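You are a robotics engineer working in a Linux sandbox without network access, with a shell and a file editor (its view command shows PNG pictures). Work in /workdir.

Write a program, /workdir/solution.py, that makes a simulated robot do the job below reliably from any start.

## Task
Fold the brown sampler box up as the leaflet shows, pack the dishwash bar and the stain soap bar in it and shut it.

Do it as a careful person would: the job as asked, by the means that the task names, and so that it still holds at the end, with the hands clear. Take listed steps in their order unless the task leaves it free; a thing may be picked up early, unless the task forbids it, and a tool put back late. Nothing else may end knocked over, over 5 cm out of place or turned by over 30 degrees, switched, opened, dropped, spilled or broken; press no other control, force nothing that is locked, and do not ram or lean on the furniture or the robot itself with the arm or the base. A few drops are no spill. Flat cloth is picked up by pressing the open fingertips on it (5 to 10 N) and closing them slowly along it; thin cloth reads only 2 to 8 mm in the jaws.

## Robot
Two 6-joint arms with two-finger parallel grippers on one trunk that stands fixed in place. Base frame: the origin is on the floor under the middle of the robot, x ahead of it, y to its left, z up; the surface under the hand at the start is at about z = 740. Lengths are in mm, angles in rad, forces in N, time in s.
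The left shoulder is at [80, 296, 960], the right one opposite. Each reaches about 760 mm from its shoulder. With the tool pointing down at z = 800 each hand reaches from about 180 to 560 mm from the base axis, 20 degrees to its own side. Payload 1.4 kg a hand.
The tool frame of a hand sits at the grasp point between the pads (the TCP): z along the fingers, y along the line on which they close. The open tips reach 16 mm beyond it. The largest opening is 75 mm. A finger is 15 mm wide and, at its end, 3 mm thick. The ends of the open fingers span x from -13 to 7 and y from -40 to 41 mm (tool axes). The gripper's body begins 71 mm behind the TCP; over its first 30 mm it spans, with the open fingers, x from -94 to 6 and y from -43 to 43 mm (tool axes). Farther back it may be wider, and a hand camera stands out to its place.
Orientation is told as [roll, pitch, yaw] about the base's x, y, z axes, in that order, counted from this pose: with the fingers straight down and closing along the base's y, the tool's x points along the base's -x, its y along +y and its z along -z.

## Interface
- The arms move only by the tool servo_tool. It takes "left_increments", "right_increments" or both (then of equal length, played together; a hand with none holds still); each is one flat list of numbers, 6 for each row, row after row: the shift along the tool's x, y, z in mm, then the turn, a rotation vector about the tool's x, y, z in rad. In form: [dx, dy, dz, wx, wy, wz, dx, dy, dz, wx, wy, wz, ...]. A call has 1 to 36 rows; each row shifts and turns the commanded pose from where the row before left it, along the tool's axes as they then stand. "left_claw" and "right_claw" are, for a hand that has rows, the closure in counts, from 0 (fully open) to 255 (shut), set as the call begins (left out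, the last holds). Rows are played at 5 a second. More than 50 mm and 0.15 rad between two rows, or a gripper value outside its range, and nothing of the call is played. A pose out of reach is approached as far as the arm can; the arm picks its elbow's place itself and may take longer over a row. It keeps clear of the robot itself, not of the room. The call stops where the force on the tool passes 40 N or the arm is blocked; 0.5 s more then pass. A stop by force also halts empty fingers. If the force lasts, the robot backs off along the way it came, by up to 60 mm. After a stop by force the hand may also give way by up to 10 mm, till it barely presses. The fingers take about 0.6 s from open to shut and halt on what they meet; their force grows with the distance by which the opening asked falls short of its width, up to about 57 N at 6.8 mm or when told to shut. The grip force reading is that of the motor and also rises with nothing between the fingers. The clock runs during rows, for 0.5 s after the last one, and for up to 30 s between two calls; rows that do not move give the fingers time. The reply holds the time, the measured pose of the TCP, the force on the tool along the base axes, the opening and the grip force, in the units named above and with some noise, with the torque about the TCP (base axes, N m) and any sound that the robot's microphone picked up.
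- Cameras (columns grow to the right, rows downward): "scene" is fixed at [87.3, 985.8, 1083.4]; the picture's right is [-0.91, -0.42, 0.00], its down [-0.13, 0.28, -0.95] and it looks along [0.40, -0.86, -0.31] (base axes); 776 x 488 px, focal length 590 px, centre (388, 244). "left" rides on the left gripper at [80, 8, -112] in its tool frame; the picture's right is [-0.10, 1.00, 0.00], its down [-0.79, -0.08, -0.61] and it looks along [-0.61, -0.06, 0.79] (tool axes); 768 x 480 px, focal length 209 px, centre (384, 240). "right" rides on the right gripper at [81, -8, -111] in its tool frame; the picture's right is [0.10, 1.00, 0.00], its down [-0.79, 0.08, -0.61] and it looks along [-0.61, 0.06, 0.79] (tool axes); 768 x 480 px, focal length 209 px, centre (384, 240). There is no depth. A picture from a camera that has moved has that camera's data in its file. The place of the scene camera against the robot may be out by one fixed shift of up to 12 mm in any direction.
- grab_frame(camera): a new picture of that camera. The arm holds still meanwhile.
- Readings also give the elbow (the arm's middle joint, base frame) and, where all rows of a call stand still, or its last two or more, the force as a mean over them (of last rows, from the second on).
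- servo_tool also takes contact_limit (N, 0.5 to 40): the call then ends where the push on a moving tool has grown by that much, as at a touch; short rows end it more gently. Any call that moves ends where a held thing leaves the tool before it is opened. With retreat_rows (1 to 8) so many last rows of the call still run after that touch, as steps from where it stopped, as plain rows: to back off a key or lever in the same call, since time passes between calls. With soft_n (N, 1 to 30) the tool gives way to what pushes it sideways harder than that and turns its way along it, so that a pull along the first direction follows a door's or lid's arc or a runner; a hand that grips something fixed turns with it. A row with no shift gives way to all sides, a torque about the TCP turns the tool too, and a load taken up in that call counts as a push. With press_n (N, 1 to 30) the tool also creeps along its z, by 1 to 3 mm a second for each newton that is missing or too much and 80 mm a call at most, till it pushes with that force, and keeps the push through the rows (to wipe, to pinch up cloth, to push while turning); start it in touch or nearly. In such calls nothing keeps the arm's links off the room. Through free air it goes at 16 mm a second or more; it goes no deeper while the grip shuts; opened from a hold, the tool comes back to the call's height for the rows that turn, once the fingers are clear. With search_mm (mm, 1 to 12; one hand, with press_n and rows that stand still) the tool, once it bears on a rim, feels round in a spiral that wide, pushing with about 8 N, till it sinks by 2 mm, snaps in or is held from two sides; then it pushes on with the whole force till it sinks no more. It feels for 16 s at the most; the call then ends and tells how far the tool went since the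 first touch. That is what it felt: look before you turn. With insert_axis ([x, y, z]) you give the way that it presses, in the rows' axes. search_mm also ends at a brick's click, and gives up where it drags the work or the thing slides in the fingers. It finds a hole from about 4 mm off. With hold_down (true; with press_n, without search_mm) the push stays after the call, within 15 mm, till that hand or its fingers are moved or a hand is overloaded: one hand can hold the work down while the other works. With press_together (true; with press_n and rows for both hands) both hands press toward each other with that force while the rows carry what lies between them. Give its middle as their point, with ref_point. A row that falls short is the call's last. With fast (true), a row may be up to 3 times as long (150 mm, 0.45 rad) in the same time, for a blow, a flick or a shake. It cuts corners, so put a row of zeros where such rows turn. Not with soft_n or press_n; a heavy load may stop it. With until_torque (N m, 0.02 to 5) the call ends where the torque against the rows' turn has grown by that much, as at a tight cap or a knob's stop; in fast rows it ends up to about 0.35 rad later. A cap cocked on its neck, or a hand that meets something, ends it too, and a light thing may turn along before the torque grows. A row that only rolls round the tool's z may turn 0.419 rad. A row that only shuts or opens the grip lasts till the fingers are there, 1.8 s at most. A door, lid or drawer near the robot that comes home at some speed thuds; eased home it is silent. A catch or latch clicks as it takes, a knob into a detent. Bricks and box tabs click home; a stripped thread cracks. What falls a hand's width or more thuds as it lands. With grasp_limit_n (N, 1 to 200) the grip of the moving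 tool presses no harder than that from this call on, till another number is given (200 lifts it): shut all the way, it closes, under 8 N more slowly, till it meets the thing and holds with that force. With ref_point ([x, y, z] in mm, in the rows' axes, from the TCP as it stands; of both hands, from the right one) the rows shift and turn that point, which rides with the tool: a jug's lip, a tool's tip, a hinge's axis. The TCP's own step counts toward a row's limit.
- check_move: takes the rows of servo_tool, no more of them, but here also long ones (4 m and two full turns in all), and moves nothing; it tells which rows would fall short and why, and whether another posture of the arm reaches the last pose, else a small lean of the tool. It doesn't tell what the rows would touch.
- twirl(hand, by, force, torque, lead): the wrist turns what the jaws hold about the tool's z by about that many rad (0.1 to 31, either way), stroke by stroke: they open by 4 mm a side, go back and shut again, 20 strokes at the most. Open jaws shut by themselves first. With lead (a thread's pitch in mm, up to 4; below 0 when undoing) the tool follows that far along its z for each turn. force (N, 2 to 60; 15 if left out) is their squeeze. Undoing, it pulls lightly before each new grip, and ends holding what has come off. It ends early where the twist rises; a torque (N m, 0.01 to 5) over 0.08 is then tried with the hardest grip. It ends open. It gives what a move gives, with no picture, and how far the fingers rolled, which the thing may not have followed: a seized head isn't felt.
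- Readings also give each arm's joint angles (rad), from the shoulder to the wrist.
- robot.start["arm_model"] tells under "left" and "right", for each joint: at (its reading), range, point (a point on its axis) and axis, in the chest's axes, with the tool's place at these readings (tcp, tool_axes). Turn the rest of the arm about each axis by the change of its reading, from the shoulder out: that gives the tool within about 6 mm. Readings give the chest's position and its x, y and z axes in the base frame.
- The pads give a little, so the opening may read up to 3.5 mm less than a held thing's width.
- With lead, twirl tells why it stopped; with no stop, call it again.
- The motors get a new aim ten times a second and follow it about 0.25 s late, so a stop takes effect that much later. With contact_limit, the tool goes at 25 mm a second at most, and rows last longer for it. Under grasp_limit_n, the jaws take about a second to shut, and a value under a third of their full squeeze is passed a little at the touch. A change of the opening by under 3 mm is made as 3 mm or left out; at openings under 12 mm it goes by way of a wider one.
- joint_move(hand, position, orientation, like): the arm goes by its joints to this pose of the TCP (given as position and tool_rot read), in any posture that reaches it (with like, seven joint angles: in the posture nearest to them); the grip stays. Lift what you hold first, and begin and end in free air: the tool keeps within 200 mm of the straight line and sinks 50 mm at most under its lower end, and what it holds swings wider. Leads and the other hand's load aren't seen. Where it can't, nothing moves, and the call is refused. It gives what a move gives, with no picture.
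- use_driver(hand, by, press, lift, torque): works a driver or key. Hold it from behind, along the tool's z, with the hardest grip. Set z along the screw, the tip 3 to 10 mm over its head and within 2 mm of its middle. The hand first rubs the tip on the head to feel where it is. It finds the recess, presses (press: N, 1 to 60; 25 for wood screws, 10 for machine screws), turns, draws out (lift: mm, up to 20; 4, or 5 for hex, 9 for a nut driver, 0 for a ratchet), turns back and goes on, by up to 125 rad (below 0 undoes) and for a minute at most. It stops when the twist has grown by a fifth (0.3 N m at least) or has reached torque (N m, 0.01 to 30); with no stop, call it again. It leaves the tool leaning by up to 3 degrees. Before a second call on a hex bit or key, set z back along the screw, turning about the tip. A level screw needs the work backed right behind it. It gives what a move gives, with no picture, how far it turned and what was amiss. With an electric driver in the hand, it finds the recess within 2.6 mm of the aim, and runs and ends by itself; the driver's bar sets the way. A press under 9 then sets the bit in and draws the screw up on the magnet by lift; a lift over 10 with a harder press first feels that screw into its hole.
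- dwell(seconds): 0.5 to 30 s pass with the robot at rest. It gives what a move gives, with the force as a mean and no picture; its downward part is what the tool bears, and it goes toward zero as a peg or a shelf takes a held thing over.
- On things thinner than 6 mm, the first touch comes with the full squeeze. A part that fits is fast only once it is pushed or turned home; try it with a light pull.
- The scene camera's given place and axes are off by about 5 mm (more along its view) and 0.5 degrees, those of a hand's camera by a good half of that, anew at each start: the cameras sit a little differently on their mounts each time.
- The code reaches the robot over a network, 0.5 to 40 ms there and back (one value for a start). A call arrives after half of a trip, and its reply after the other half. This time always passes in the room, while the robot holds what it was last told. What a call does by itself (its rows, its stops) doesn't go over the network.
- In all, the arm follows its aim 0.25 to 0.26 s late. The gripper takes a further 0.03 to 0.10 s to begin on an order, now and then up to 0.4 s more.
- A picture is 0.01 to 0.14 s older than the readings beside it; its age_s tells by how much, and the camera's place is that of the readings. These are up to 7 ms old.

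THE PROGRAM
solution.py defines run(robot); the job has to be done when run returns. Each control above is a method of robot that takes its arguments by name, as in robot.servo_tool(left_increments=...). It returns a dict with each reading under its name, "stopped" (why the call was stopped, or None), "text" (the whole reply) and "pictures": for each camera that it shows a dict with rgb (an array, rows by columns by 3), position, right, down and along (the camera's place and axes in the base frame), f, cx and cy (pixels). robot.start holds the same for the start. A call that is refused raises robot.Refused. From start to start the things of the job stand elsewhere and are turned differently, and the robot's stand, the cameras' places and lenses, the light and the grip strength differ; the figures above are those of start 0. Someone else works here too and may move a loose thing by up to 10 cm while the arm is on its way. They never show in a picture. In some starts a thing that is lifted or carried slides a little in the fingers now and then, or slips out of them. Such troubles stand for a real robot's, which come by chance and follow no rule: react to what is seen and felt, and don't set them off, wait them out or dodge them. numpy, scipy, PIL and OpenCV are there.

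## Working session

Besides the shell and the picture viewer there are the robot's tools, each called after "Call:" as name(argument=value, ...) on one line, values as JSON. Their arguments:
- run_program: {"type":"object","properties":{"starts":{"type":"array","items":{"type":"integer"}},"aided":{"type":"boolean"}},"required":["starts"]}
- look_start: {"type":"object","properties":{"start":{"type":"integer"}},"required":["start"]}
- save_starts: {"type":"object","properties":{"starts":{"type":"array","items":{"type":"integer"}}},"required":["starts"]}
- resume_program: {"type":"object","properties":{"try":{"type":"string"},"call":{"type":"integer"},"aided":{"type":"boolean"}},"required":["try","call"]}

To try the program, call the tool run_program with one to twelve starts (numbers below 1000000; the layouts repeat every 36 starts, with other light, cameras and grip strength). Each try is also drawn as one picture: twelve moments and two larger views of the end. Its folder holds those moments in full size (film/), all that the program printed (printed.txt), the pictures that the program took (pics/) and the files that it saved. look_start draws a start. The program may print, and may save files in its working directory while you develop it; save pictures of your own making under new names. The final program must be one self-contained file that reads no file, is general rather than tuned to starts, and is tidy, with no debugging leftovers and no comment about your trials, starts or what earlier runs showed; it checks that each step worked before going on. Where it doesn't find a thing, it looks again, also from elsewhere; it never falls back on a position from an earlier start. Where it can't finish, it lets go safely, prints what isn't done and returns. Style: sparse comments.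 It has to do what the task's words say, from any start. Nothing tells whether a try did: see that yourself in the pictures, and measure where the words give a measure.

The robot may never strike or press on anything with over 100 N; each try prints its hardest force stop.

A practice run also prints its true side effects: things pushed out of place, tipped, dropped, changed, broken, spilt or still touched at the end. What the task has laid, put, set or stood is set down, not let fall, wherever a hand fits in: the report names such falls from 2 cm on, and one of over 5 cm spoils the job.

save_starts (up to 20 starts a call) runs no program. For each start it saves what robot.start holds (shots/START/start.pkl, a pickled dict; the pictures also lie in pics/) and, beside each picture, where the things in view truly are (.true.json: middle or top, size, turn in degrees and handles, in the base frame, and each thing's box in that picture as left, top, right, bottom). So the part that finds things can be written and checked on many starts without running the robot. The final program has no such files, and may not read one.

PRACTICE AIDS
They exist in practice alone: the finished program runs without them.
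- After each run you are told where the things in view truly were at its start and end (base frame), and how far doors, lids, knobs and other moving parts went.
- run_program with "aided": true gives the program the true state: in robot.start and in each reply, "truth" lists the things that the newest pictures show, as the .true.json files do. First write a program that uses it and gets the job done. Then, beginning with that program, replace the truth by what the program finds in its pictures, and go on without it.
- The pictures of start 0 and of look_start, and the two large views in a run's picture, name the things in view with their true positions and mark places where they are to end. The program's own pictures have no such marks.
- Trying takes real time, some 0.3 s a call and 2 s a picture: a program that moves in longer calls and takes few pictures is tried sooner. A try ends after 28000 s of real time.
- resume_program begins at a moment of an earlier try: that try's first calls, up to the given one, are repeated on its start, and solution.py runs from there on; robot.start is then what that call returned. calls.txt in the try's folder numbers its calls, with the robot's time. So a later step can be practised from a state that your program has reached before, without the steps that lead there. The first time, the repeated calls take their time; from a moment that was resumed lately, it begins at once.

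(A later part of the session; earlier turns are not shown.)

```bash
cd /workdir; cat src/1_geom.py src/2_robot.py
```

```text
"""Fold the sampler box as the leaflet shows, pack the two bars in it and shut it.

Lengths are in mm and hinge angles in degrees. The box frame lies on the table under the
middle of the floor panel: u runs to the box's right side, v towards the lid.
"""
import re
from contextlib import suppress

import cv2
import numpy as np
from scipy.spatial.transform import Rotation

U, V, Z = np.eye(3)
TABLE = 740.0
HALF = 1.5


class Failed(Exception):
    pass


# ---------------------------------------------------------------- geometry

def sin(deg):
    return np.sin(np.radians(deg))


def cos(deg):
    return np.cos(np.radians(deg))


def tan(deg):
    return np.tan(np.radians(deg))


def wrap(deg):
    return (deg + 180) % 360 - 180


def unit(v):
    return v / (np.linalg.norm(v, axis=-1, keepdims=True) + 1e-12)


def spin(w):
    x, y, z = w
    K = np.array([[0, -z, y], [z, 0, -x], [-y, x, 0]], float)
    t = np.sqrt(x * x + y * y + z * z) + 1e-9
    return np.eye(3) + np.sin(t) / t * K + 2 * (np.sin(t / 2) / t) ** 2 * K @ K


def rot(axis, deg):
    return spin(np.radians(deg) * np.asarray(axis, float))


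def rotvec(R):
    return Rotation.from_matrix(R).as_rotvec()


def pose(p, R=np.eye(3)):
    T = np.eye(4)
    T[:3, :3], T[:3, 3] = R, p
    return T


def inv(T):
    return pose(-T[:3, :3].T @ T[:3, 3], T[:3, :3].T)


def apply(T, points):
    return np.asarray(points) @ T[:3, :3].T + T[:3, 3]


def shift(T, d):
    return pose(T[:3, 3] + d, T[:3, :3])


def up(T, d):
    return shift(T, Z * d)


def about(point, R):
    return pose(point - R @ point, R)


def nudge(T, twist):
    return pose(T[:3, 3] + twist[:3], spin(twist[3:]) @ T[:3, :3])


def gap(A, B):
    return np.r_[A[:3, 3] - B[:3, 3], rotvec(A[:3, :3] @ B[:3, :3].T)]


def between(A, B, step, turn=.12, n=0):
    w, d = rotvec(A[:3, :3].T @ B[:3, :3]), B[:3, 3] - A[:3, 3]
    n = n or int(np.ceil(max(1, np.linalg.norm(d) / step, np.linalg.norm(w) / turn)))
    return [pose(A[:3, 3] + d * k / n, A[:3, :3] @ spin(w * k / n)) for k in range(1, n + 1)]


def frame(x, y, yaw):
    return pose([x, y, TABLE], rot(Z, yaw))


def down(x=-U):
    """Fingers straight down, with the camera on the side x."""
    return np.c_[x, np.cross(-Z, x), -Z]


def tip(side=0, width=0):
    return np.array([0, side * width / 2, 16.0])


def at(p, R, point=tip()):
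    return pose(np.asarray(p, float) - R @ point, R)


# ---------------------------------------------------------------- the blank

def mirrored(poly):
    return [(-u, v) for u, v in poly][::-1]


def flipped(poly):
    return [(u, -v) for u, v in poly][::-1]


def symmetric(poly):
    return poly + mirrored(poly)


SIDE = [(86.5, -78.2), (145, -78.2), (145, 78.2), (86.5, 78.2)]
EAR = [(90, 78.2), (143.3, 78.2), (143.3, 118), (134.5, 138.5), (90, 138.5)]
WING = [(82, 146), (91.2, 148.5), (101.4, 154.2), (113.4, 167), (122.8, 181), (133.3, 203),
        (133.3, 267.5), (82, 287.3)]
# name: parent, point on the hinge, way out from the hinge, outline
PANELS = {
    'floor': (None, (0, 0), V, symmetric([(86.5, -81.5), (86.5, 81.5)])),
    'right side': ('floor', (86.5, 0), U, SIDE),
    'left side': ('floor', (-86.5, 0), -U, mirrored(SIDE)),
    'right back ear': ('right side', (0, 78.2), V, EAR),
    'left back ear': ('left side', (0, 78.2), V, mirrored(EAR)),
    'right front ear': ('right side', (0, -78.2), -V, flipped(EAR)),
    'left front ear': ('left side', (0, -78.2), -V, flipped(mirrored(EAR))),
    'front wall': ('floor', (0, -81.5), -V, symmetric([(88, -139.7), (88, -81.5)])),
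    'wall top': ('front wall', (0, -139.7), -V, symmetric([(85, -146.4), (85, -139.7)])),
    'inner wall': ('wall top', (0, -146.4), -V, symmetric([(81.6, -203.3), (84.5, -146.4)])),
    'back wall': ('floor', (0, 81.5), V, symmetric([(88, 81.5), (88, 139.5)])),
    'lid': ('back wall', (0, 139.5), V, symmetric([(82, 139.5), (82, 292.6)])),
    'right wing': ('lid', (82, 0), U, WING),
    'left wing': ('lid', (-82, 0), -U, mirrored(WING)),
    'lid flap': ('lid', (0, 292.6), V, symmetric([(78.5, 292.6), (66.3, 343.2)])),
}
NAMES = list(PANELS)
PARENT = [NAMES.index(p[0] or 'floor') for p in PANELS.values()]
PIVOT = np.array([(*p[1], 0) for p in PANELS.values()], float)
AXIS = np.array([np.cross(p[2], Z) for p in PANELS.values()])
OUTLINE = [np.array([(u, v, 0) for u, v in p[3]], float) for p in PANELS.values()]


def describe_panels():
    """Half-planes that bound each panel, points along its edges, and which hinges carry it."""
    bounds = np.zeros((len(NAMES), 8, 3))
    carries = np.eye(len(NAMES))
    edges = []
    for k, poly in enumerate(OUTLINE):
        carries[k] = np.maximum(carries[k], carries[PARENT[k]])
        for i, (a, b) in enumerate(zip(poly, np.roll(poly, -1, 0))):
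            normal = np.cross(unit(b - a), Z)
            bounds[k, i] = normal[0], normal[1], normal @ a
            n = int(np.linalg.norm(b - a) / 7)
            edges += [np.r_[k, a + (b - a) * (j + .5) / n, normal] for j in range(n)]
    edges = np.array(edges)
    panel, point, normal = edges[:, 0].astype(int), edges[:, 1:4], edges[:, 4:]
    cut = np.ones(len(edges), bool)
    for k in range(1, len(NAMES)):
        on_hinge = np.linalg.norm(np.cross(point - PIVOT[k], AXIS[k]), axis=1) < .1
        cut &= ~(on_hinge & ((panel == k) | (panel == PARENT[k])))
    point[(point[:, 1] < -203) & (abs(abs(point[:, 0]) - 47) < 17), 1] -= 3
    return bounds, carries, panel, point, normal, cut


BOUNDS, CARRIES, EDGE_PANEL, EDGE_POINT, EDGE_NORMAL, EDGE_CUT = describe_panels()


def panels(state):
    """Poses of the panels for a state of x, y, yaw and the hinge angles."""
    F = [up(frame(*state[:3]), HALF)]
    for k in range(1, len(NAMES)):
        F.append(F[PARENT[k]] @ about(PIVOT[k], rot(AXIS[k], state[2 + k])))
    return np.array(F)


def first_hit(F, eye, points):
    """Share of the way from the eye to each point at which a panel is met."""
    R = F[:, :3, :3]
    e = ((eye - F[:, :3, 3])[:, None] @ R)
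    d = (points - eye) @ R
    s = -e[..., 2] / (d[..., 2] + 1e-9)
    q = e + s[..., None] * d
    q[..., 2] = -1
    inside = (q @ BOUNDS.transpose(0, 2, 1) <= 0).all(2) & (s > 0)
    return np.where(inside, s, np.inf).min(0)


# ---------------------------------------------------------------- the arms

JOINTS = [0, 1, 3, 4, 5, 6]
STIFFNESS = np.array([280, 280, 280, 17, 15, 15.0])
# joint zeros, camera mount, shoulder mount
ERROR_SPREAD = np.repeat([.04, 3, .006, 4, .01], [6, 3, 3, 3, 3])


class Arm:
    """One arm. Goals are true poses; the command leads them by a joint offset, which makes up
    for friction or sets a push."""

    def __init__(self, rig, name):
        self.rig, self.name = rig, name
        model = rig.reply['arm_model'][name]
        chest = pose(rig.reply['chest position'], np.array(rig.reply['chest axes']).T)
        self.home = np.array(model['at'])[JOINTS]
        self.limits = np.array(model['range'])[JOINTS].T
        self.points = apply(chest, np.array(model['point'])[JOINTS])
        self.axes = unit(np.array(model['axis'])[JOINTS] @ chest[:3, :3].T)
        self.tool = chest @ pose(model['tcp'], spin(rotvec(np.array(model['tool_axes']).T)))
        self.errors = np.zeros(18)
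        self.sag = 0.0
        self.off = np.zeros(6)
        self.command = self.reading()
        self.here()

    @property
    def q(self):
        return np.array(self.rig.reply[self.name + '_joint angles'])[JOINTS]

    @property
    def width(self):
        return self.rig.reply[self.name + '_gripper_width']

    def reading(self):
        reply = self.rig.reply
        R = Rotation.from_euler('xyz', reply[self.name + '_tool_rot']).as_matrix()
        return pose(reply[self.name + '_position'], R @ down())

    def chain(self, q):
        R, t, points, axes = np.eye(3), np.zeros(3), [], []
        for p, a, turn in zip(self.points, self.axes, q - self.home):
            points.append(R @ p + t)
            axes.append(R @ a)
            R = R @ spin(a * turn)
            t = points[-1] - R @ p
        T, axes = pose(t, R) @ self.tool, np.array(axes)
        return T, np.r_[np.cross(axes, T[:3, 3] - points).T, axes.T]

    def solve(self, T, q):
        weight = np.repeat([1, 200.0], 3)
        for _ in range(60):
            F, J = self.chain(q)
            e, J = gap(T, F) * weight, J * weight[:, None]
            if np.linalg.norm(e) < .02:
                break
            dq = np.linalg.solve(J.T @ J + 25 * np.eye(6), J.T @ e)
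            q = np.clip(q + dq / max(1, abs(dq).max() / .4), *self.limits)
        return q

    def shoulder(self):
        return nudge(pose(self.points[0]), self.errors[12:]) @ pose(-self.points[0])

    def place(self, q):
        return self.shoulder() @ self.chain(q + self.errors[:6])[0]

    def true(self, q=None):
        return up(self.place(self.q if q is None else q), self.sag)

    def joints(self, T, q):
        zeros = self.errors[:6]
        return self.solve(inv(self.shoulder()) @ up(T, -self.sag), q + zeros) - zeros

    def posture(self, T):
        d = T[:3, 3] - self.points[0]
        return self.joints(T, np.array([-np.arctan2(d[1], d[0]), .3, 1.7, 1.2, 1.57, 0]))

    def reaches(self, T):
        return np.linalg.norm(gap(self.true(self.posture(T)), T) * np.repeat([1, 200], 3)) < 1.5

    def easy(self, T):
        """A quick test of reach for an upright tool."""
        d = T[:2, 3] - self.points[0, :2]
        wrist = wrap(np.degrees(np.arctan2(-T[1, 0], -T[0, 0]) - np.arctan2(d[1], d[0])))
        return T[0, 3] > 235 and np.linalg.norm(d) < 462 and abs(wrist) < 110

    def lag(self):
        return self.solve(self.command, self.q) - self.q

    def here(self):
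        self.goal = self.true()

    def plan(self, goals, push=None, point=tip(), off=0, step=30, turn=.12, n=0, hold=0):
        poses, last = [], self.goal
        for T in goals if isinstance(goals, list) else [goals]:
            poses += between(last, T, step, turn, n)
            last = T
        qs = [self.joints(self.goal, self.q)]
        for T in poses:
            qs.append(self.joints(T, qs[-1]))
        before, self.off = self.solve(self.command, self.q) - qs[0], np.zeros(6) + off
        if push is not None:
            T, J = self.chain(qs[-1])
            self.off += J.T @ np.r_[push, np.cross(T[:3, :3] @ point, push)] / 1000 / STIFFNESS
        path = [self.command]
        for k in range(1, len(qs)):
            q = qs[k] + before + (self.off - before) * k / len(poses)
            q = np.clip(q, self.limits[0] + .004, self.limits[1] - .004)
            path += between(path[-1], self.chain(q)[0], 45, .14)
        self.goal = last
        return path[1:] + path[-1:] * hold

    def move(self, goals, width=None, grip=200, **how):
        """Follow the goals; width sets the opening and grip limits the squeeze."""
        extra = {}
        if width is not None:
            extra = {self.name + '_claw': int(round(255 * (1 - np.clip(width, 0, 75) / 75))),
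                     'grasp_limit_n': grip}
        self.rig.play({self: self.plan(goals, **how)}, **extra)

    def stay(self, **how):
        self.move(self.goal, off=self.off, **how)

    def settle(self, times=1):
        for _ in range(times):
            e = gap(self.goal, self.true())
            if np.linalg.norm(e[:3]) > .8 or np.linalg.norm(e[3:]) > .008:
                self.move(self.goal, off=self.lag())

    def travel(self, T, width=None, settle=1):
        """Rise, cross over by the joints with the fingertips above everything, and sink."""
        ends = [up(P, max(0, TABLE + self.rig.clear - apply(P, tip())[2])) for P in (self.goal, T)]
        qa, qb = self.joints(ends[0], self.q), self.posture(ends[1])
        n = int(np.ceil(max(1, *abs(qb - qa) / .35)))
        way = [self.true(qa + (qb - qa) * k / n) for k in range(n + 1)]
        way = way[int(ends[0][2, 3] == self.goal[2, 3]):] + [T] * int(ends[1][2, 3] > T[2, 3])
        self.move(way, width, step=42, hold=int(not settle))
        self.settle(settle)

    def bear(self, newtons):
        self.here()
        self.move(self.goal, push=-newtons * Z, n=2)

    def press(self, T, newtons, width):
        self.travel(up(T, 8), width)
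        self.move(up(T, -2), step=5)
        self.bear(newtons)

    def rise(self, height, width=None):
        self.here()
        if width is not None:
            self.move(self.goal, width, n=2)
        self.move([self.goal, up(self.goal, height)])


class Rig:
    def __init__(self, robot):
        self.robot, self.reply = robot, robot.start
        self.left, self.right = Arm(self, 'left'), Arm(self, 'right')
        self.clear = 110
        self.clicks = 0

    def play(self, paths, **extra):
        """Play the paths together. A stop because the jaws lost touch with something is not an
        obstacle, so the rest is still played."""
        arms = (self.left, self.right)
        n = max(map(len, paths.values()))
        paths = {arm: path + path[-1:] * (n - len(path)) for arm, path in paths.items()}
        rows = {}
        for arm, path in paths.items():
            rows[arm.name + '_increments'] = flat = []
            for T in path[:36]:
                step = inv(arm.command) @ T
                flat += [float(x) for x in (*step[:3, 3], *rotvec(step[:3, :3]))]
                arm.command = T
        self.reply = self.robot.servo_tool(**rows, **extra)
        self.clicks += self.reply['text'].count('click')
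        stopped = self.reply['stopped']
        slip = re.search(r'row (\d+).*held thing', stopped or '')
        if slip:
            rest = {arm: paths.get(arm, [arm.command]) for arm in arms}
            for arm, path in rest.items():
                path = path[min(int(slip[1]), len(path)) - 1:]
                arm.command = arm.reading()
                rest[arm] = between(arm.command, path[0], 30) + path[1:]
            return self.play(rest)
        if stopped or 'short by' in self.reply['text']:
            n = 0
            for arm in arms if stopped else paths:
                arm.command, arm.off = arm.reading(), np.zeros(6)
                arm.here()
        if stopped:
            raise Failed('an arm was held up')
        if n > 36:
            self.play({arm: path[36:] for arm, path in paths.items()})

    def dwell(self, seconds):
        self.reply = self.robot.dwell(seconds=seconds)

    def picture(self, arm):
        return self.robot.grab_frame(camera=arm.name)['pictures'][arm.name]
```

```bash
cd /workdir; cat src/3_vision.py
```

```text
# ---------------------------------------------------------------- seeing

CELL = 4.0
GRID = np.stack(np.meshgrid(np.arange(0, 900, CELL), np.arange(-600, 860, CELL), [TABLE],
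                            indexing='ij'), -1)[:, :, 0]
CAMERA_SPREAD = np.repeat([1.0, .004], 3)


def sample(image, xy):
    xy = xy.astype('f4')
    return cv2.remap(image, xy[..., 0], xy[..., 1], cv2.INTER_LINEAR)


def ramp(x, zero, one):
    return np.clip((x - zero) / (one - zero), 0, 1).astype('f4')


class View:
    """A hand camera's picture, sorted by colour into card, table and the rest."""

    def __init__(self, arm, picture):
        self.arm, self.q = arm, arm.q
        self.f, self.centre = picture['f'], np.array([picture['cx'], picture['cy']]) - .5
        axes = np.array([picture[k] for k in ('right', 'down', 'along')]).T
        self.mount = inv(arm.chain(self.q)[0]) @ pose(picture['position'], spin(rotvec(axes)))
        self.camera = self.expected()
        raw = picture['rgb'].astype('f4')
        self.rgb = rgb = cv2.GaussianBlur(raw, (0, 0), 1)
        self.light = rgb.sum(2) + 40
        self.redness = cv2.GaussianBlur(raw[..., 0] - raw[..., 1], (0, 0), .6)
        chroma = -np.diff(rgb, axis=2) / self.light[..., None]
        near = GRID[80:140, 50:310]
        tints, lights = self.lookup(chroma, near), self.lookup(self.light, near)
        bright = lights > .6 * np.percentile(lights, 80)
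        tints, self.table_light = tints[bright], np.median(lights[bright])
        self.chroma = chroma - np.median(tints[tints[:, 0] <= np.percentile(tints[:, 0], 40)], 0)
        red, yellow, light = *self.chroma.transpose(2, 0, 1), self.light / self.table_light
        self.card = ramp(red, .05, .068) * ramp(abs(yellow - .065), .08, .06) * (light > .25)
        self.table = ramp(abs(red), .032, .018) * ramp(abs(yellow), .04, .025) * (light > .45)
        other = (1 - self.card - self.table) * (light > .6)
        self.vote = self.card - self.table - .3 * other
        grey = raw.sum(2) + 40
        closed = cv2.morphologyEx(grey, cv2.MORPH_CLOSE, np.ones((5, 5)))
        dark = (1 - grey / closed) * cv2.dilate(self.card, np.ones((5, 5)))
        self.cuts = cv2.GaussianBlur(dark, (0, 0), .9)

    def expected(self):
        return self.arm.place(self.q) @ self.mount @ nudge(np.eye(4), self.arm.errors[6:12])

    def pixels(self, points):
        P = apply(inv(self.camera), points)
        xy = P[..., :2] / np.maximum(P[..., 2:], 1e-3) * self.f + self.centre
        return np.clip(xy, -9999, 9999)

    def lookup(self, image, points):
        return sample(image, self.pixels(points))

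    def cover(self, polygons):
        """Mask of the pixels that the convex polygons cover."""
        mask, to_camera = np.zeros(self.vote.shape, 'u1'), inv(self.camera)
        for poly in polygons:
            P = apply(to_camera, poly)
            if P[:, 2].min() < 20:
                kept = []
                for a, b in zip(P, np.roll(P, -1, 0)):
                    kept += [a] * int(a[2] >= 20)
                    if (a[2] < 20) != (b[2] < 20):
                        kept.append(a + (b - a) * (20 - a[2]) / (b[2] - a[2]))
                P = np.array(kept)
            if len(P):
                xy = P[:, :2] / P[:, 2:] * self.f + self.centre
                cv2.fillConvexPoly(mask, np.round(xy * 8).astype('i4'), 1, shift=3)
        return mask

    def silhouette(self, F):
        return self.cover([apply(T, poly) for T, poly in zip(F, OUTLINE)])

    def edges(self, F):
        """The edge points in sight: index, place, direction, and how squarely the cut is seen."""
        R, eye = F[EDGE_PANEL, :3, :3], self.camera[:3, 3]
        P = (R @ EDGE_POINT[..., None])[..., 0] + F[EDGE_PANEL, :3, 3]
        normal = (R @ EDGE_NORMAL[..., None])[..., 0]
        xy, reach = self.pixels(P), np.linalg.norm(P - eye, axis=1)
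        k = np.flatnonzero((abs(xy - self.centre) < self.centre - 3).all(1))
        k = k[first_hit(F, eye, P[k]) > 1 - 3 / reach[k]]
        along = np.cross(R[k, :, 2], normal[k])
        across = unit(np.cross(along, P[k] - eye))
        facing = abs((across * R[k, :, 2]).sum(1)) * (((eye - P[k]) * normal[k]).sum(1) > 0)
        return k, P[k], along, across, facing * EDGE_CUT[k]

    def score(self, F):
        _, P, along, _, facing = self.edges(F)
        total = cv2.sumElems(self.vote * self.silhouette(F))[0]
        P, along = P[facing > .35], along[facing > .35]
        if len(P):
            xy = self.pixels(P[:, None] + along[:, None] * np.linspace(-3, 3, 5)[:, None])
            length = np.linalg.norm(xy[:, -1] - xy[:, 0], axis=1)
            total += 40 * length @ (np.minimum(sample(self.cuts, xy).mean(1), .2) - .04)
        return total

    def match(self, F, radius):
        """Pair outline and cut edges with the picture: index, place, pixel normal, miss, weight."""
        k, P, along, across, facing = self.edges(F)
        eye = self.camera[:3, 3]
        free = [np.isinf(first_hit(F, eye, P + across * d)) for d in (3.5, -3.5)]
        is_cut, is_rim = facing > .5, free[0] != free[1]
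        across = across * np.where(free[1], -1, 1)[:, None]
        normal = F[EDGE_PANEL[k], :3, 2]
        P = P + normal * (HALF * np.sign((normal * across).sum(1)) * ~is_cut)[:, None]
        keep = is_cut | is_rim
        k, P, along, across, is_cut = k[keep], P[keep], along[keep], across[keep], is_cut[keep]
        if not len(k):
            return k, P, np.zeros((0, 2)), np.zeros(0), np.zeros(0)
        xy = self.pixels(P)
        t = self.pixels(P + along) - xy
        n = unit(t[:, ::-1] * [1, -1])
        n *= np.sign(((self.pixels(P + across) - xy) * n).sum(1))[:, None]
        steps = np.arange(-radius - 3, radius + 3.1, .5)
        line = xy[:, None] + steps[:, None] * n[:, None]

        def profile(image):
            return sum(sample(image, line + d * t[:, None]) for d in (-3, -1.5, 0, 1.5, 3)) / 5

        red, cuts = profile(self.redness), profile(self.cuts)[:, 6:-6]
        both = profile(self.card)[:, :-12] * profile(self.table)[:, 12:]
        rim = (red[:, 4:-8] - red[:, 8:-4]) / (.09 * self.table_light) * (both > .3)
        strength, steps = np.where(is_cut[:, None], cuts * 4, rim), steps[6:-6]
        best = np.argmax(strength * np.exp(-.5 * (steps / radius) ** 2), 1).clip(1, len(steps) - 2)
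        a, b, c = (strength[np.arange(len(k)), best + d] for d in (-1, 0, 1))
        miss = steps[best] + .25 * np.clip((a - c) / np.minimum(a - 2 * b + c, -1e-6), -2, 2)
        return k, P, n, miss, (b > .22) * np.minimum(1, np.linalg.norm(t, axis=1) * 2)

    def slopes(self, P, n):
        """Change of the pixel along n for each mm that the point moves."""
        Q = apply(inv(self.camera), P)
        g = np.c_[n, -(n * Q[:, :2]).sum(1) / Q[:, 2]] * self.f / Q[:, 2:]
        return g @ self.camera[:3, :3].T


def refine(views, state, prior, spread, radii, slack=CAMERA_SPREAD):
    """Fit the state and the cameras to the edges. Gives the state and the fit's information."""
    m = len(state)
    weights = np.r_[spread, np.tile(slack, len(views))] ** -2.0
    for radius in radii:
        F, rows, misses, trust = panels(state), [], [], []
        axes = (F[:, :3, :3] @ AXIS[..., None])[..., 0]
        pivots = (F[:, :3, :3] @ PIVOT[..., None])[..., 0] + F[:, :3, 3]
        axes[0] = Z
        for i, view in enumerate(views):
            k, P, n, miss, weight = view.match(F, radius)
            g, J = view.slopes(P, n), np.zeros((len(k), len(weights)))
            turning = np.cross(P, g) @ axes.T + g @ np.cross(pivots, axes).T
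            J[:, :m] = np.c_[g[:, :2], np.radians(turning * CARRIES[EDGE_PANEL[k]])]
            J[:, m + 6 * i:m + 6 * i + 6] = -np.c_[g, np.cross(P - view.camera[:3, 3], g)]
            rows.append(J)
            misses.append(miss)
            trust.append(weight)
            view.inliers = weight @ (abs(miss) < 1)
        J, miss, trust = np.vstack(rows), np.concatenate(misses), np.concatenate(trust)
        drift = np.concatenate([state - prior] + [gap(v.camera, v.expected()) for v in views])
        step, scale = np.zeros(len(weights)), radius / 3
        for _ in range(4):
            w = trust / (1 + ((miss - J @ step) / scale) ** 2) / scale ** 2
            information = J.T @ (J * w[:, None]) + np.diag(weights)
            step = np.linalg.solve(information, J.T @ (w * miss) - weights * drift)
        state = state + step[:m]
        for view, twist in zip(views, step[m:].reshape(-1, 6)):
            view.camera = nudge(view.camera, twist)
    return state, information


def slide(views, maps, shape, centre, yaws, reach):
    """Slide and turn a shape over the table till it covers the most of what the maps show."""
    half, best = 105, (-np.inf, None)
    far = np.linalg.norm(GRID[..., :2] - centre, axis=2) > reach
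    for yaw in yaws:
        polygons, total = shape(np.r_[centre, yaw]), 0
        for view, seen in zip(views, maps):
            eye, stamp = view.camera[:3, 3], np.zeros((2 * half + 1,) * 2, 'u1')
            for P in polygons:
                P = eye + (P - eye) * (TABLE - eye[2]) / np.minimum(P[:, 2:] - eye[2], -10)
                cells = np.round(((P[:, 1::-1] - centre[::-1]) / CELL + half) * 8).astype('i4')
                cv2.fillConvexPoly(stamp, cv2.convexHull(cells), 1, shift=3)
            total += cv2.filter2D(seen, -1, stamp.astype('f4'), borderType=cv2.BORDER_CONSTANT)
        total[far] = -np.inf
        cell = np.unravel_index(np.argmax(total), total.shape)
        if total[cell] > best[0]:
            best = total[cell], np.r_[GRID[cell][:2], wrap(yaw)]
    return best[1]


def locate(views, state, turns, reach):
    def shape(place):
        return [apply(T, poly) for T, poly in zip(panels(np.r_[place, state[3:]]), OUTLINE)]

    maps = [view.lookup(view.vote, GRID) for view in views]
    return np.r_[slide(views, maps, shape, state[:2], state[2] + turns, reach), state[3:]]


def scan(views, state, prior, spread):
    """Try each doubtful hinge through its range."""
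    state = state.copy()
    for k in 3 + np.flatnonzero(spread[3:] > 4):
        angles = np.arange(max(-25, prior[k] - 2.5 * spread[k]), min(150, prior[k] + 2.5 * spread[k]), 3)
        scores = []
        for state[k] in angles:
            F = panels(state)
            scores.append(sum(view.score(F) for view in views))
        state[k] = angles[np.argmax(scores - 30 * ((angles - prior[k]) / spread[k]) ** 2)]
    return state


def agreement(view, state):
    """Overlap between the card that is seen near the box and the card that should be seen."""
    mask = view.silhouette(panels(state))
    around = cv2.dilate(mask, np.ones((31, 31)))
    hit = (view.card * mask).sum()
    return hit / ((view.card * around).sum() + (view.table * mask).sum() + 500)


def calibrate(arms, sightings, places):
    """Fit the arms' errors to where their cameras were found to be against the flat blank."""
    weights = np.r_[ERROR_SPREAD, ERROR_SPREAD, np.tile([99, 99, 99], len(places))] ** -2.0
    for _ in range(6):
        H = np.diag(weights)
        b = -weights * np.concatenate([arm.errors for arm in arms] + [np.zeros(3)] * len(places))
        for view, epoch, local, information in sightings:
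            arm, C = view.arm, view.expected()
            T, joints = arm.chain(view.q + arm.errors[:6])
            joints[:3] += np.cross(joints[3:].T, (inv(arm.shoulder()) @ C - T)[:3, 3]).T
            shoulder = np.eye(6)
            shoulder[:3, 3:] = np.cross(np.eye(3), C[:3, 3] - arm.points[0]).T
            J, i, j = np.zeros((6, len(weights))), 18 * arms.index(arm), 36 + 3 * epoch
            J[:, i:i + 18] = np.c_[joints, np.kron(np.eye(2), C[:3, :3]), shoulder]
            B = frame(*places[epoch])
            J[:2, j:j + 2] = -np.eye(2)
            J[:, j + 2] = -np.radians(np.r_[np.cross(Z, (C - B)[:3, 3]), Z])
            miss = gap(B @ local, C)
            W = information / np.sqrt(1 + miss @ information @ miss / 12)
            H += J.T @ W @ J
            b += J.T @ W @ miss
        step = np.linalg.solve(H, b)
        for i, arm in enumerate(arms):
            arm.errors = arm.errors + step[18 * i:18 * i + 18]
        places += step[36:].reshape(-1, 3)
    for arm in arms:
        arm.here()


def sight_flat(view, state):
    """Where the camera stands against the flat blank, and how well that is known."""
    fixed, loose = np.full(len(state), 1e-3), np.repeat([25, .1], 3)
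    _, information = refine([view], state, state, fixed, (20, 14, 10, 7, 5, 3, 2.5, 2.5), loose)
    doubt = np.linalg.inv(information[-6:, -6:]) + np.diag(np.repeat([.6, .003], 3) ** 2)
    return inv(frame(*state[:3])) @ view.camera, np.linalg.inv(doubt)


BAR = np.array([(x, y, z) for x in (-44, 44) for y in (-26, 26) for z in (0, 18)], float)
BARS = ('dishwash bar', 'stain soap bar')


def find_bar(views, name, allowed):
    """Place (x, y, yaw) of the green or the blue bar within the allowed cells, or None."""
    colour, maps = 0, []
    for view in views:
        red, yellow = view.chroma.transpose(2, 0, 1)
        if name == BARS[0]:
            mask = (red < -.045) & (yellow > .035)
        else:
            mask = (red < -.02) & (yellow < -.07)
        mask = (mask & (view.light > .2 * view.table_light)).astype('f4')
        colour += view.lookup(mask, GRID + 12 * Z) * allowed
        odd = (1 - view.card) * ramp(np.linalg.norm(view.chroma, axis=2), .02, .04)
        light = view.lookup(view.light, GRID)
        usual = cv2.medianBlur(np.clip(light / 4, 0, 255).astype('u1'), 41) * 4.0
        odd = view.lookup(np.maximum(mask, odd * (view.light > .45 * view.table_light)), GRID)
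        maps.append((2 * np.maximum(odd, ramp(light - usual * 1.15, 0, 40)) - 1) * (light > 0))
    amount = cv2.boxFilter(colour / len(views), -1, (21, 21), normalize=False)
    if amount.max() < 15:
        return None
    centre = GRID[amount > .9 * amount.max()].mean(0)[:2]
    for yaws, reach in ((np.arange(0, 180, 10), 45), (np.arange(-8, 9, 2), 9)):
        place = slide(views, maps, lambda p: [apply(frame(*p), BAR)], centre[:2],
                      yaws + centre[2:].sum(), reach)
        centre = place
    return place
```

```bash
cd /workdir; cat src/4_job.py
```

```text
# ---------------------------------------------------------------- the job

# fingertip x, y and height, roll, and tilts about x and y
FIRST_VIEWS = [(330, 320, 210, 0, 0, 0), (370, 240, 170, 45, -15, -15), (340, 80, 190, 0, 0, 0),
               (380, 160, 150, -45, 15, -20)]
LEFT_VIEWS = [(370, 240, 90, -90, 35, -35), (370, 240, 90, -90, -35, -35), (450, 330, 90, -90, -35, 0),
              (290, 60, 90, 0, 0, 25), (370, 240, 90, 45, -35, 25), (370, 60, 90, 45, 35, -35),
              (370, 240, 90, 90, 35, -35)]
RIGHT_VIEWS = [(330, -20, 170, 0, 0, 0), (290, -200, 90, -45, 35, 25), (370, 40, 170, -90, 35, 25),
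               (370, 40, 90, 0, 35, -35), (370, -110, 90, 45, 35, -35), (450, 40, 170, 90, 0, -35),
               (290, -20, 90, 90, 35, 25)]
MIDDLE = np.array([0, 68, 0])
STEADY = np.r_[30, 30, 10, np.full(14, 3.0)]


def view_pose(x, y, z, roll=0, about_x=0, about_y=0):
    return at([x, y, TABLE + z], rot(U, about_x) @ rot(V, about_y) @ rot(Z, roll) @ down())


def eye_pose(u, v, z, camera_side=-U, tilt=0):
    return at([u, v, z], rot(U, tilt) @ down(camera_side))


class Flap:
    """A panel that is taken by its free edge, at this point of its hinge."""

    def __init__(self, name, hinge, length, camera_side, lean=8):
        self.name, self.hinge, self.length, self.lean = name, np.array([*hinge, 0.0]), length, lean
        self.out = PANELS[name][2]
        self.axis, self.upright = np.cross(self.out, Z), down(camera_side)
        self.outer = np.sign(self.upright[:, 1] @ self.out)

    def tool(self, B, x, z, roll=0, width=0):
        """A fingertip x outside the hinge and z over the table: the outer, or with a negative
        width the inner one."""
        point = tip(self.outer, width)
        return B @ at(self.hinge + self.out * x + Z * z, rot(self.axis, roll) @ self.upright, point)

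    def held(self, B, radius, angle):
        return self.tool(B, radius * cos(angle), HALF + radius * sin(angle), angle - 90)


SIDES = {-1: Flap('left side', (-86.5, 10), 58.5, V), 1: Flap('right side', (86.5, 10), 58.5, V)}
WINGS = {-1: Flap('left wing', (-82, 232), 51.3, V), 1: Flap('right wing', (82, 232), 51.3, V)}
INNER = Flap('inner wall', (-35, -146.4), 57, -U, lean=15)
LID_FLAP = Flap('lid flap', (-38, 292.6), 50, -U, lean=15)


class Bench:
    """What is known of the box and the table, and the means to look and to shift things."""

    def __init__(self, robot):
        self.rig = Rig(robot)
        self.left, self.right = self.rig.left, self.rig.right
        self.state = np.r_[430, 150, np.zeros(15)]
        self.prior, self.spread = self.state.copy(), STEADY.copy()
        self.sightings, self.places = [], np.zeros((0, 3))
        self.first_views, self.edge, self.room = [], 0, None

    @property
    def B(self):
        return frame(*self.state[:3])

    def angle(self, name):
        return self.state[2 + NAMES.index(name)]

    def believe(self, state):
        self.state, self.prior[:3] = state, state[:3]
        top = max(apply(T, poly)[:, 2].max() for T, poly in zip(panels(state), OUTLINE))
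        self.rig.clear = max(110, top - TABLE + 40)

    def expect(self, angles=(), B=None):
        """The box was touched: set what is likely now, as {hinge: (angle, spread)}."""
        state = self.state.copy()
        if B is not None:
            state[:3] = *B[:2, 3], np.degrees(np.arctan2(B[1, 0], B[0, 0]))
        for name, (angle, spread) in dict(angles).items():
            k = 2 + NAMES.index(name)
            state[k], self.prior[k], self.spread[k] = angle, angle, spread
        self.believe(state)

    def snap(self, arm, T):
        for _ in range(12):
            if not arm.reaches(T):
                T = shift(T, 15 * unit((arm.points[0] - T[:3, 3]) * [1, 1, 0]))
        arm.travel(T, 75, settle=0)
        return View(arm, self.rig.picture(arm))

    def fit(self, views, reach):
        turns = np.arange(-reach, reach + 1, 20) / 6
        state = locate(views, self.prior, turns, reach)
        prior = np.r_[state[:3], self.prior[3:]]
        for radii in ((8, 6, 4), (5, 3, 2.5, 2.5)):
            state = scan(views, state, prior, self.spread)
            state, _ = refine(views, state, prior, self.spread, radii)
        return state, min(agreement(view, state) for view in views)

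    def look(self, arm, *poses):
        """Update the box from pictures at poses given in its frame."""
        B = self.B
        state, quality = self.fit([self.snap(arm, B @ T) for T in poses], 60)
        for attempt in range(2):
            if quality > .85:
                break
            self.spread[3:] = np.maximum(self.spread[3:], 12 * attempt)
            state, quality = self.fit([self.snap(arm, T) for T in self.overview(arm, attempt)], 240)
        if quality < .75:
            raise Failed('the box could not be made out')
        self.prior, self.spread = np.where(self.spread > 4, state, self.prior), STEADY.copy()
        self.believe(state)

    def overview(self, arm, attempt=0):
        x, z = np.clip(self.state[0] - 20, 300, 380), self.rig.clear + 50
        if arm is self.left:
            y = np.clip(self.state[1], 0, 200)
            return [view_pose(x, y + 230, z), view_pose(x, y + 100, z, 0, 0, -15 * attempt)]
        y = np.clip(self.state[1], -50, 70)
        return [view_pose(x, y - 200, z), view_pose(x, y - 100, z, 0, 0, -15 * attempt)]

    def look_over(self, arm):
        self.look(arm, *[inv(self.B) @ T for T in self.overview(arm)])

    def park(self, arm):
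        arm.travel(view_pose(300, 360 if arm is self.left else -260, self.rig.clear + 30), settle=0)

    def study(self, arm, poses):
        """Pictures of the flat blank from many sides show how the arm's readings are off."""
        views = []
        for numbers in poses:
            views.append(self.snap(arm, view_pose(*numbers)))
            view, best = views[-1], (70, None)
            known = any(epoch == len(self.places) - 1 for _, epoch, _, _ in self.sightings)
            for turn in (0, 180)[:2 - known]:
                view.camera = view.expected()
                turns = np.arange(-12, 13, 4) if known else np.arange(-90, 90, 6)
                state = locate([view], self.state, turn + turns, 150 if known else 500)
                found = sight_flat(view, state)
                if view.inliers > best[0]:
                    best = view.inliers, found, state
            if best[1]:
                if not known:
                    self.places[-1] = best[2][:3]
                self.sightings.append((view, len(self.places) - 1, *best[1]))
                calibrate([self.left, self.right], self.sightings, self.places)
                self.believe(np.r_[self.places[-1], np.zeros(14)])
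        return views

    def chart(self):
        """Find the table's front edge, and how much room there is at each spot."""
        for view in self.first_views:
            view.camera = view.expected()
        table = np.max([view.lookup(view.table, GRID) for view in self.first_views], 0) > .5
        F = panels(np.r_[self.places[0], np.zeros(14)])
        blank = np.isfinite(first_hit(F, Z * 1e7, GRID.reshape(-1, 3))).reshape(table.shape)
        blank = cv2.dilate(blank.astype('u1'), np.ones((7, 7))) > 0
        span = slice(60, 280)
        share = table[:, span].sum(1) / (~blank[:, span]).sum(1)
        self.edge = GRID[np.argmax(share > .6), 0, 0]
        free = table | blank | (GRID[..., 0] < self.edge + 12)
        free = cv2.morphologyEx(free.astype('u1'), cv2.MORPH_CLOSE, np.ones((4, 4)))
        free[np.linalg.norm(GRID[..., :2], axis=2) < 110] = 0
        self.room = cv2.distanceTransform(free, cv2.DIST_L2, 3) * CELL

    def crowding(self, B):
        """Grows as the blank at this place comes near other things or the table's edge."""
        points = apply(B, EDGE_POINT[EDGE_CUT][::2])
        cells = np.round((points[:, :2] - GRID[0, 0, :2]) / CELL).astype(int)
        room = self.room[tuple(np.clip(cells, 0, np.array(self.room.shape) - 1).T)]
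        return np.mean(np.maximum(0, 28 - room) ** 2) + max(0, self.edge + 45 - apply(B, MIDDLE)[0]) ** 2

    def site(self, flap):
        """Where the box, turned as it is, best lies for the left hand to take this side."""
        R = self.B[:3, :3]
        finger = R @ (flap.hinge + flap.out * (flap.length + 7))
        x = 360 if finger[0] > 0 else max(222, self.edge + 20) - finger[0]
        spots = [np.array([x, y - (R @ MIDDLE)[1]]) for y in range(200, 340, 20)]
        return min(spots, key=lambda p: self.crowding(frame(*p, self.state[2])) + p[1] / 20)

    def purchase(self, way):
        """Where the fingertips best press on the box, and how much of the way they can go."""
        spots = [(u, v) for u in (-35, 0, 35) for v in (-25, 25)]
        if abs(self.state[3:]).max() < 12:
            spots += [(u, v) for u in (-35, 0, 35) for v in (-130, -80, 68, 140, 230)]
            spots += [(-100, 0), (100, 0)]
        options = []
        for u, v in spots:
            T = at(apply(self.B, [u, v, 3]), down())
            fine = [self.left.easy(P) and P[0, 3] > self.edge + 20
                    for P in (shift(T, way * k / 10) for k in range(11))]
            options.append(((fine + [False]).index(False) - 1, -np.hypot(u, v - MIDDLE[1]), T))
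        steps, _, T = max(options, key=lambda option: option[:2])
        return T, steps / 10

    def bring(self, flap):
        """Drag the box to its site under the fingertips, which hardly turns it."""
        for _ in range(5):
            way = np.r_[self.site(flap) - self.state[:2], 0]
            if -25 < way[0] < 8 and abs(way[1]) < 30:
                return
            T, share = self.purchase(way)
            if share <= 0:
                break
            way = way * share + 6 * unit(way)
            self.left.press(T, 10, 60)
            self.left.move(shift(T, way), push=-10 * Z, step=14)
            self.left.move(self.left.goal, off=self.left.lag(), n=2)
            self.left.rise(60)
            self.expect(B=shift(self.B, way))
            self.look_over(self.left)
        raise Failed('the box could not be brought within reach')

    def route(self, target, grip):
        """Box frames that lead to the target and keep the blank off other things, as far as the
        left hand can follow with this grip; and the share of the way that they cover."""
        a, b = (np.r_[apply(frame(*p), MIDDLE)[:2], p[2]] for p in (self.state[:3], target))
        short, options = wrap(b[2] - a[2]), []
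        for turn in [short] + [short - 360 * np.sign(short)] * int(abs(short) > 130):
            whole = np.r_[b[:2] - a[:2], turn]
            shares = np.linspace(0, 1, int(np.linalg.norm(whole * [1, 1, 4]) / 25) + 3)
            for bulge in [np.r_[x, y, 0] for x in range(-120, 41, 20) for y in (-50, 0, 50, 100)]:
                way = [frame(*(a + whole * k + bulge * sin(180 * k))) @ pose(-MIDDLE) for k in shares]
                n = ([self.left.easy(B @ grip) for B in way[1:]] + [False]).index(False)
                cost = np.mean([self.crowding(B) for B in way]) + np.linalg.norm(bulge) / 40
                options.append((cost + abs(turn) * (1 - shares[n]) + 20 * (shares[n] < 1),
                                way[:n + 1], shares[n]))
        return min(options, key=lambda option: option[0])

    def touch(self, arm, point):
        """Press on the card to learn the fingertips' true height."""
        arm.press(at(point + 3 * Z, down()), 12, 40)
        arm.sag += TABLE + 2.5 - apply(arm.true(), tip())[2]
        arm.rise(40)

    def near_side(self):
        return SIDES[-1 if abs(wrap(self.state[2])) < 90 else 1]

    def prepare(self):
        self.park(self.right)
        self.sightings, self.places = [], self.state[None, :3].copy()
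        self.first_views = self.study(self.left, FIRST_VIEWS)
        if len(self.sightings) < 3:
            self.first_views += self.study(self.left, LEFT_VIEWS)
        if len(self.sightings) < 2:
            raise Failed('the blank was not found')
        self.chart()
        self.bring(self.near_side())
        self.places = np.vstack([self.places, self.state[:3]])
        self.study(self.left, LEFT_VIEWS)
        self.touch(self.left, self.B[:3, 3] - 40 * U)
        self.park(self.left)
        self.study(self.right, RIGHT_VIEWS)
        if sum(view.arm is self.right for view, *_ in self.sightings) < 3:
            raise Failed('the right hand could not see the blank')
        self.chart()

    def seek_bar(self, name):
        """Look for a bar on the table, then again from right above it."""
        allowed = (abs(GRID[..., 0] - self.edge - 230) < 230) & (abs(GRID[..., 1] + 130) < 340)
        for numbers in ((400, -260, 190, 0, 0, -15), (330, -120, 190), (330, -350, 190)):
            place = find_bar([self.snap(self.right, view_pose(*numbers))], name, allowed)
            if place is not None:
                x = min(place[0] + 10, 440)
                T = view_pose(x, min(place[1], -60), 110, 0, 0, -max(0, place[0] - x) / 7)
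                near = np.linalg.norm(GRID[..., :2] - place[:2], axis=2) < 150
                place = find_bar([self.snap(self.right, T)], name, allowed & near)
            if place is not None:
                return place
        raise Failed(f'the {name} was not found')

    def tidy_bars(self):
        """Drag the bars out of the blank's way and to where they can be gripped."""
        shoulder = self.right.points[0, :2]
        for _ in range(6):
            places = [self.seek_bar(name) for name in BARS]
            amiss = [apply(frame(*p), BAR)[:, 1].max() > -185 or np.linalg.norm(p[:2] - shoulder) > 440
                     or p[0] < 260 for p in places]
            if not any(amiss):
                return
            k = amiss.index(True)
            place, other = places[k], places[1 - k]
            spots = GRID[::3, ::3, :2].reshape(-1, 2)
            spots = spots[(spots[:, 0] > max(280, self.edge + 60)) & (abs(spots[:, 1] + 330) < 70)
                          & (np.linalg.norm(spots - shoulder, axis=1) < 415)]
            ways = place[:2] + (spots - place[:2]) * np.linspace(.3, 1, 8)[:, None, None]
            crowding = np.maximum(0, 120 - np.linalg.norm(ways - other[:2], axis=2).min(0))
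            spot = spots[np.argmin(np.linalg.norm(spots - place[:2], axis=1) + 10 * crowding)]
            self.drag_bar(place[:2], spot)

    def drag_bar(self, start, end):
        d = start - self.right.points[0, :2]
        out = np.r_[unit(d), 0]
        R = rot(np.cross(out, Z), np.interp(np.linalg.norm(d), [400, 600], [0, 45])) @ down(-out)
        self.right.press(at([*start, TABLE + 18], R), 8, 20)
        self.right.move(at([*end, TABLE + 18], R), push=-8 * Z, step=14)
        self.right.move(self.right.goal, off=self.right.lag(), n=2)
        self.right.rise(50)
```

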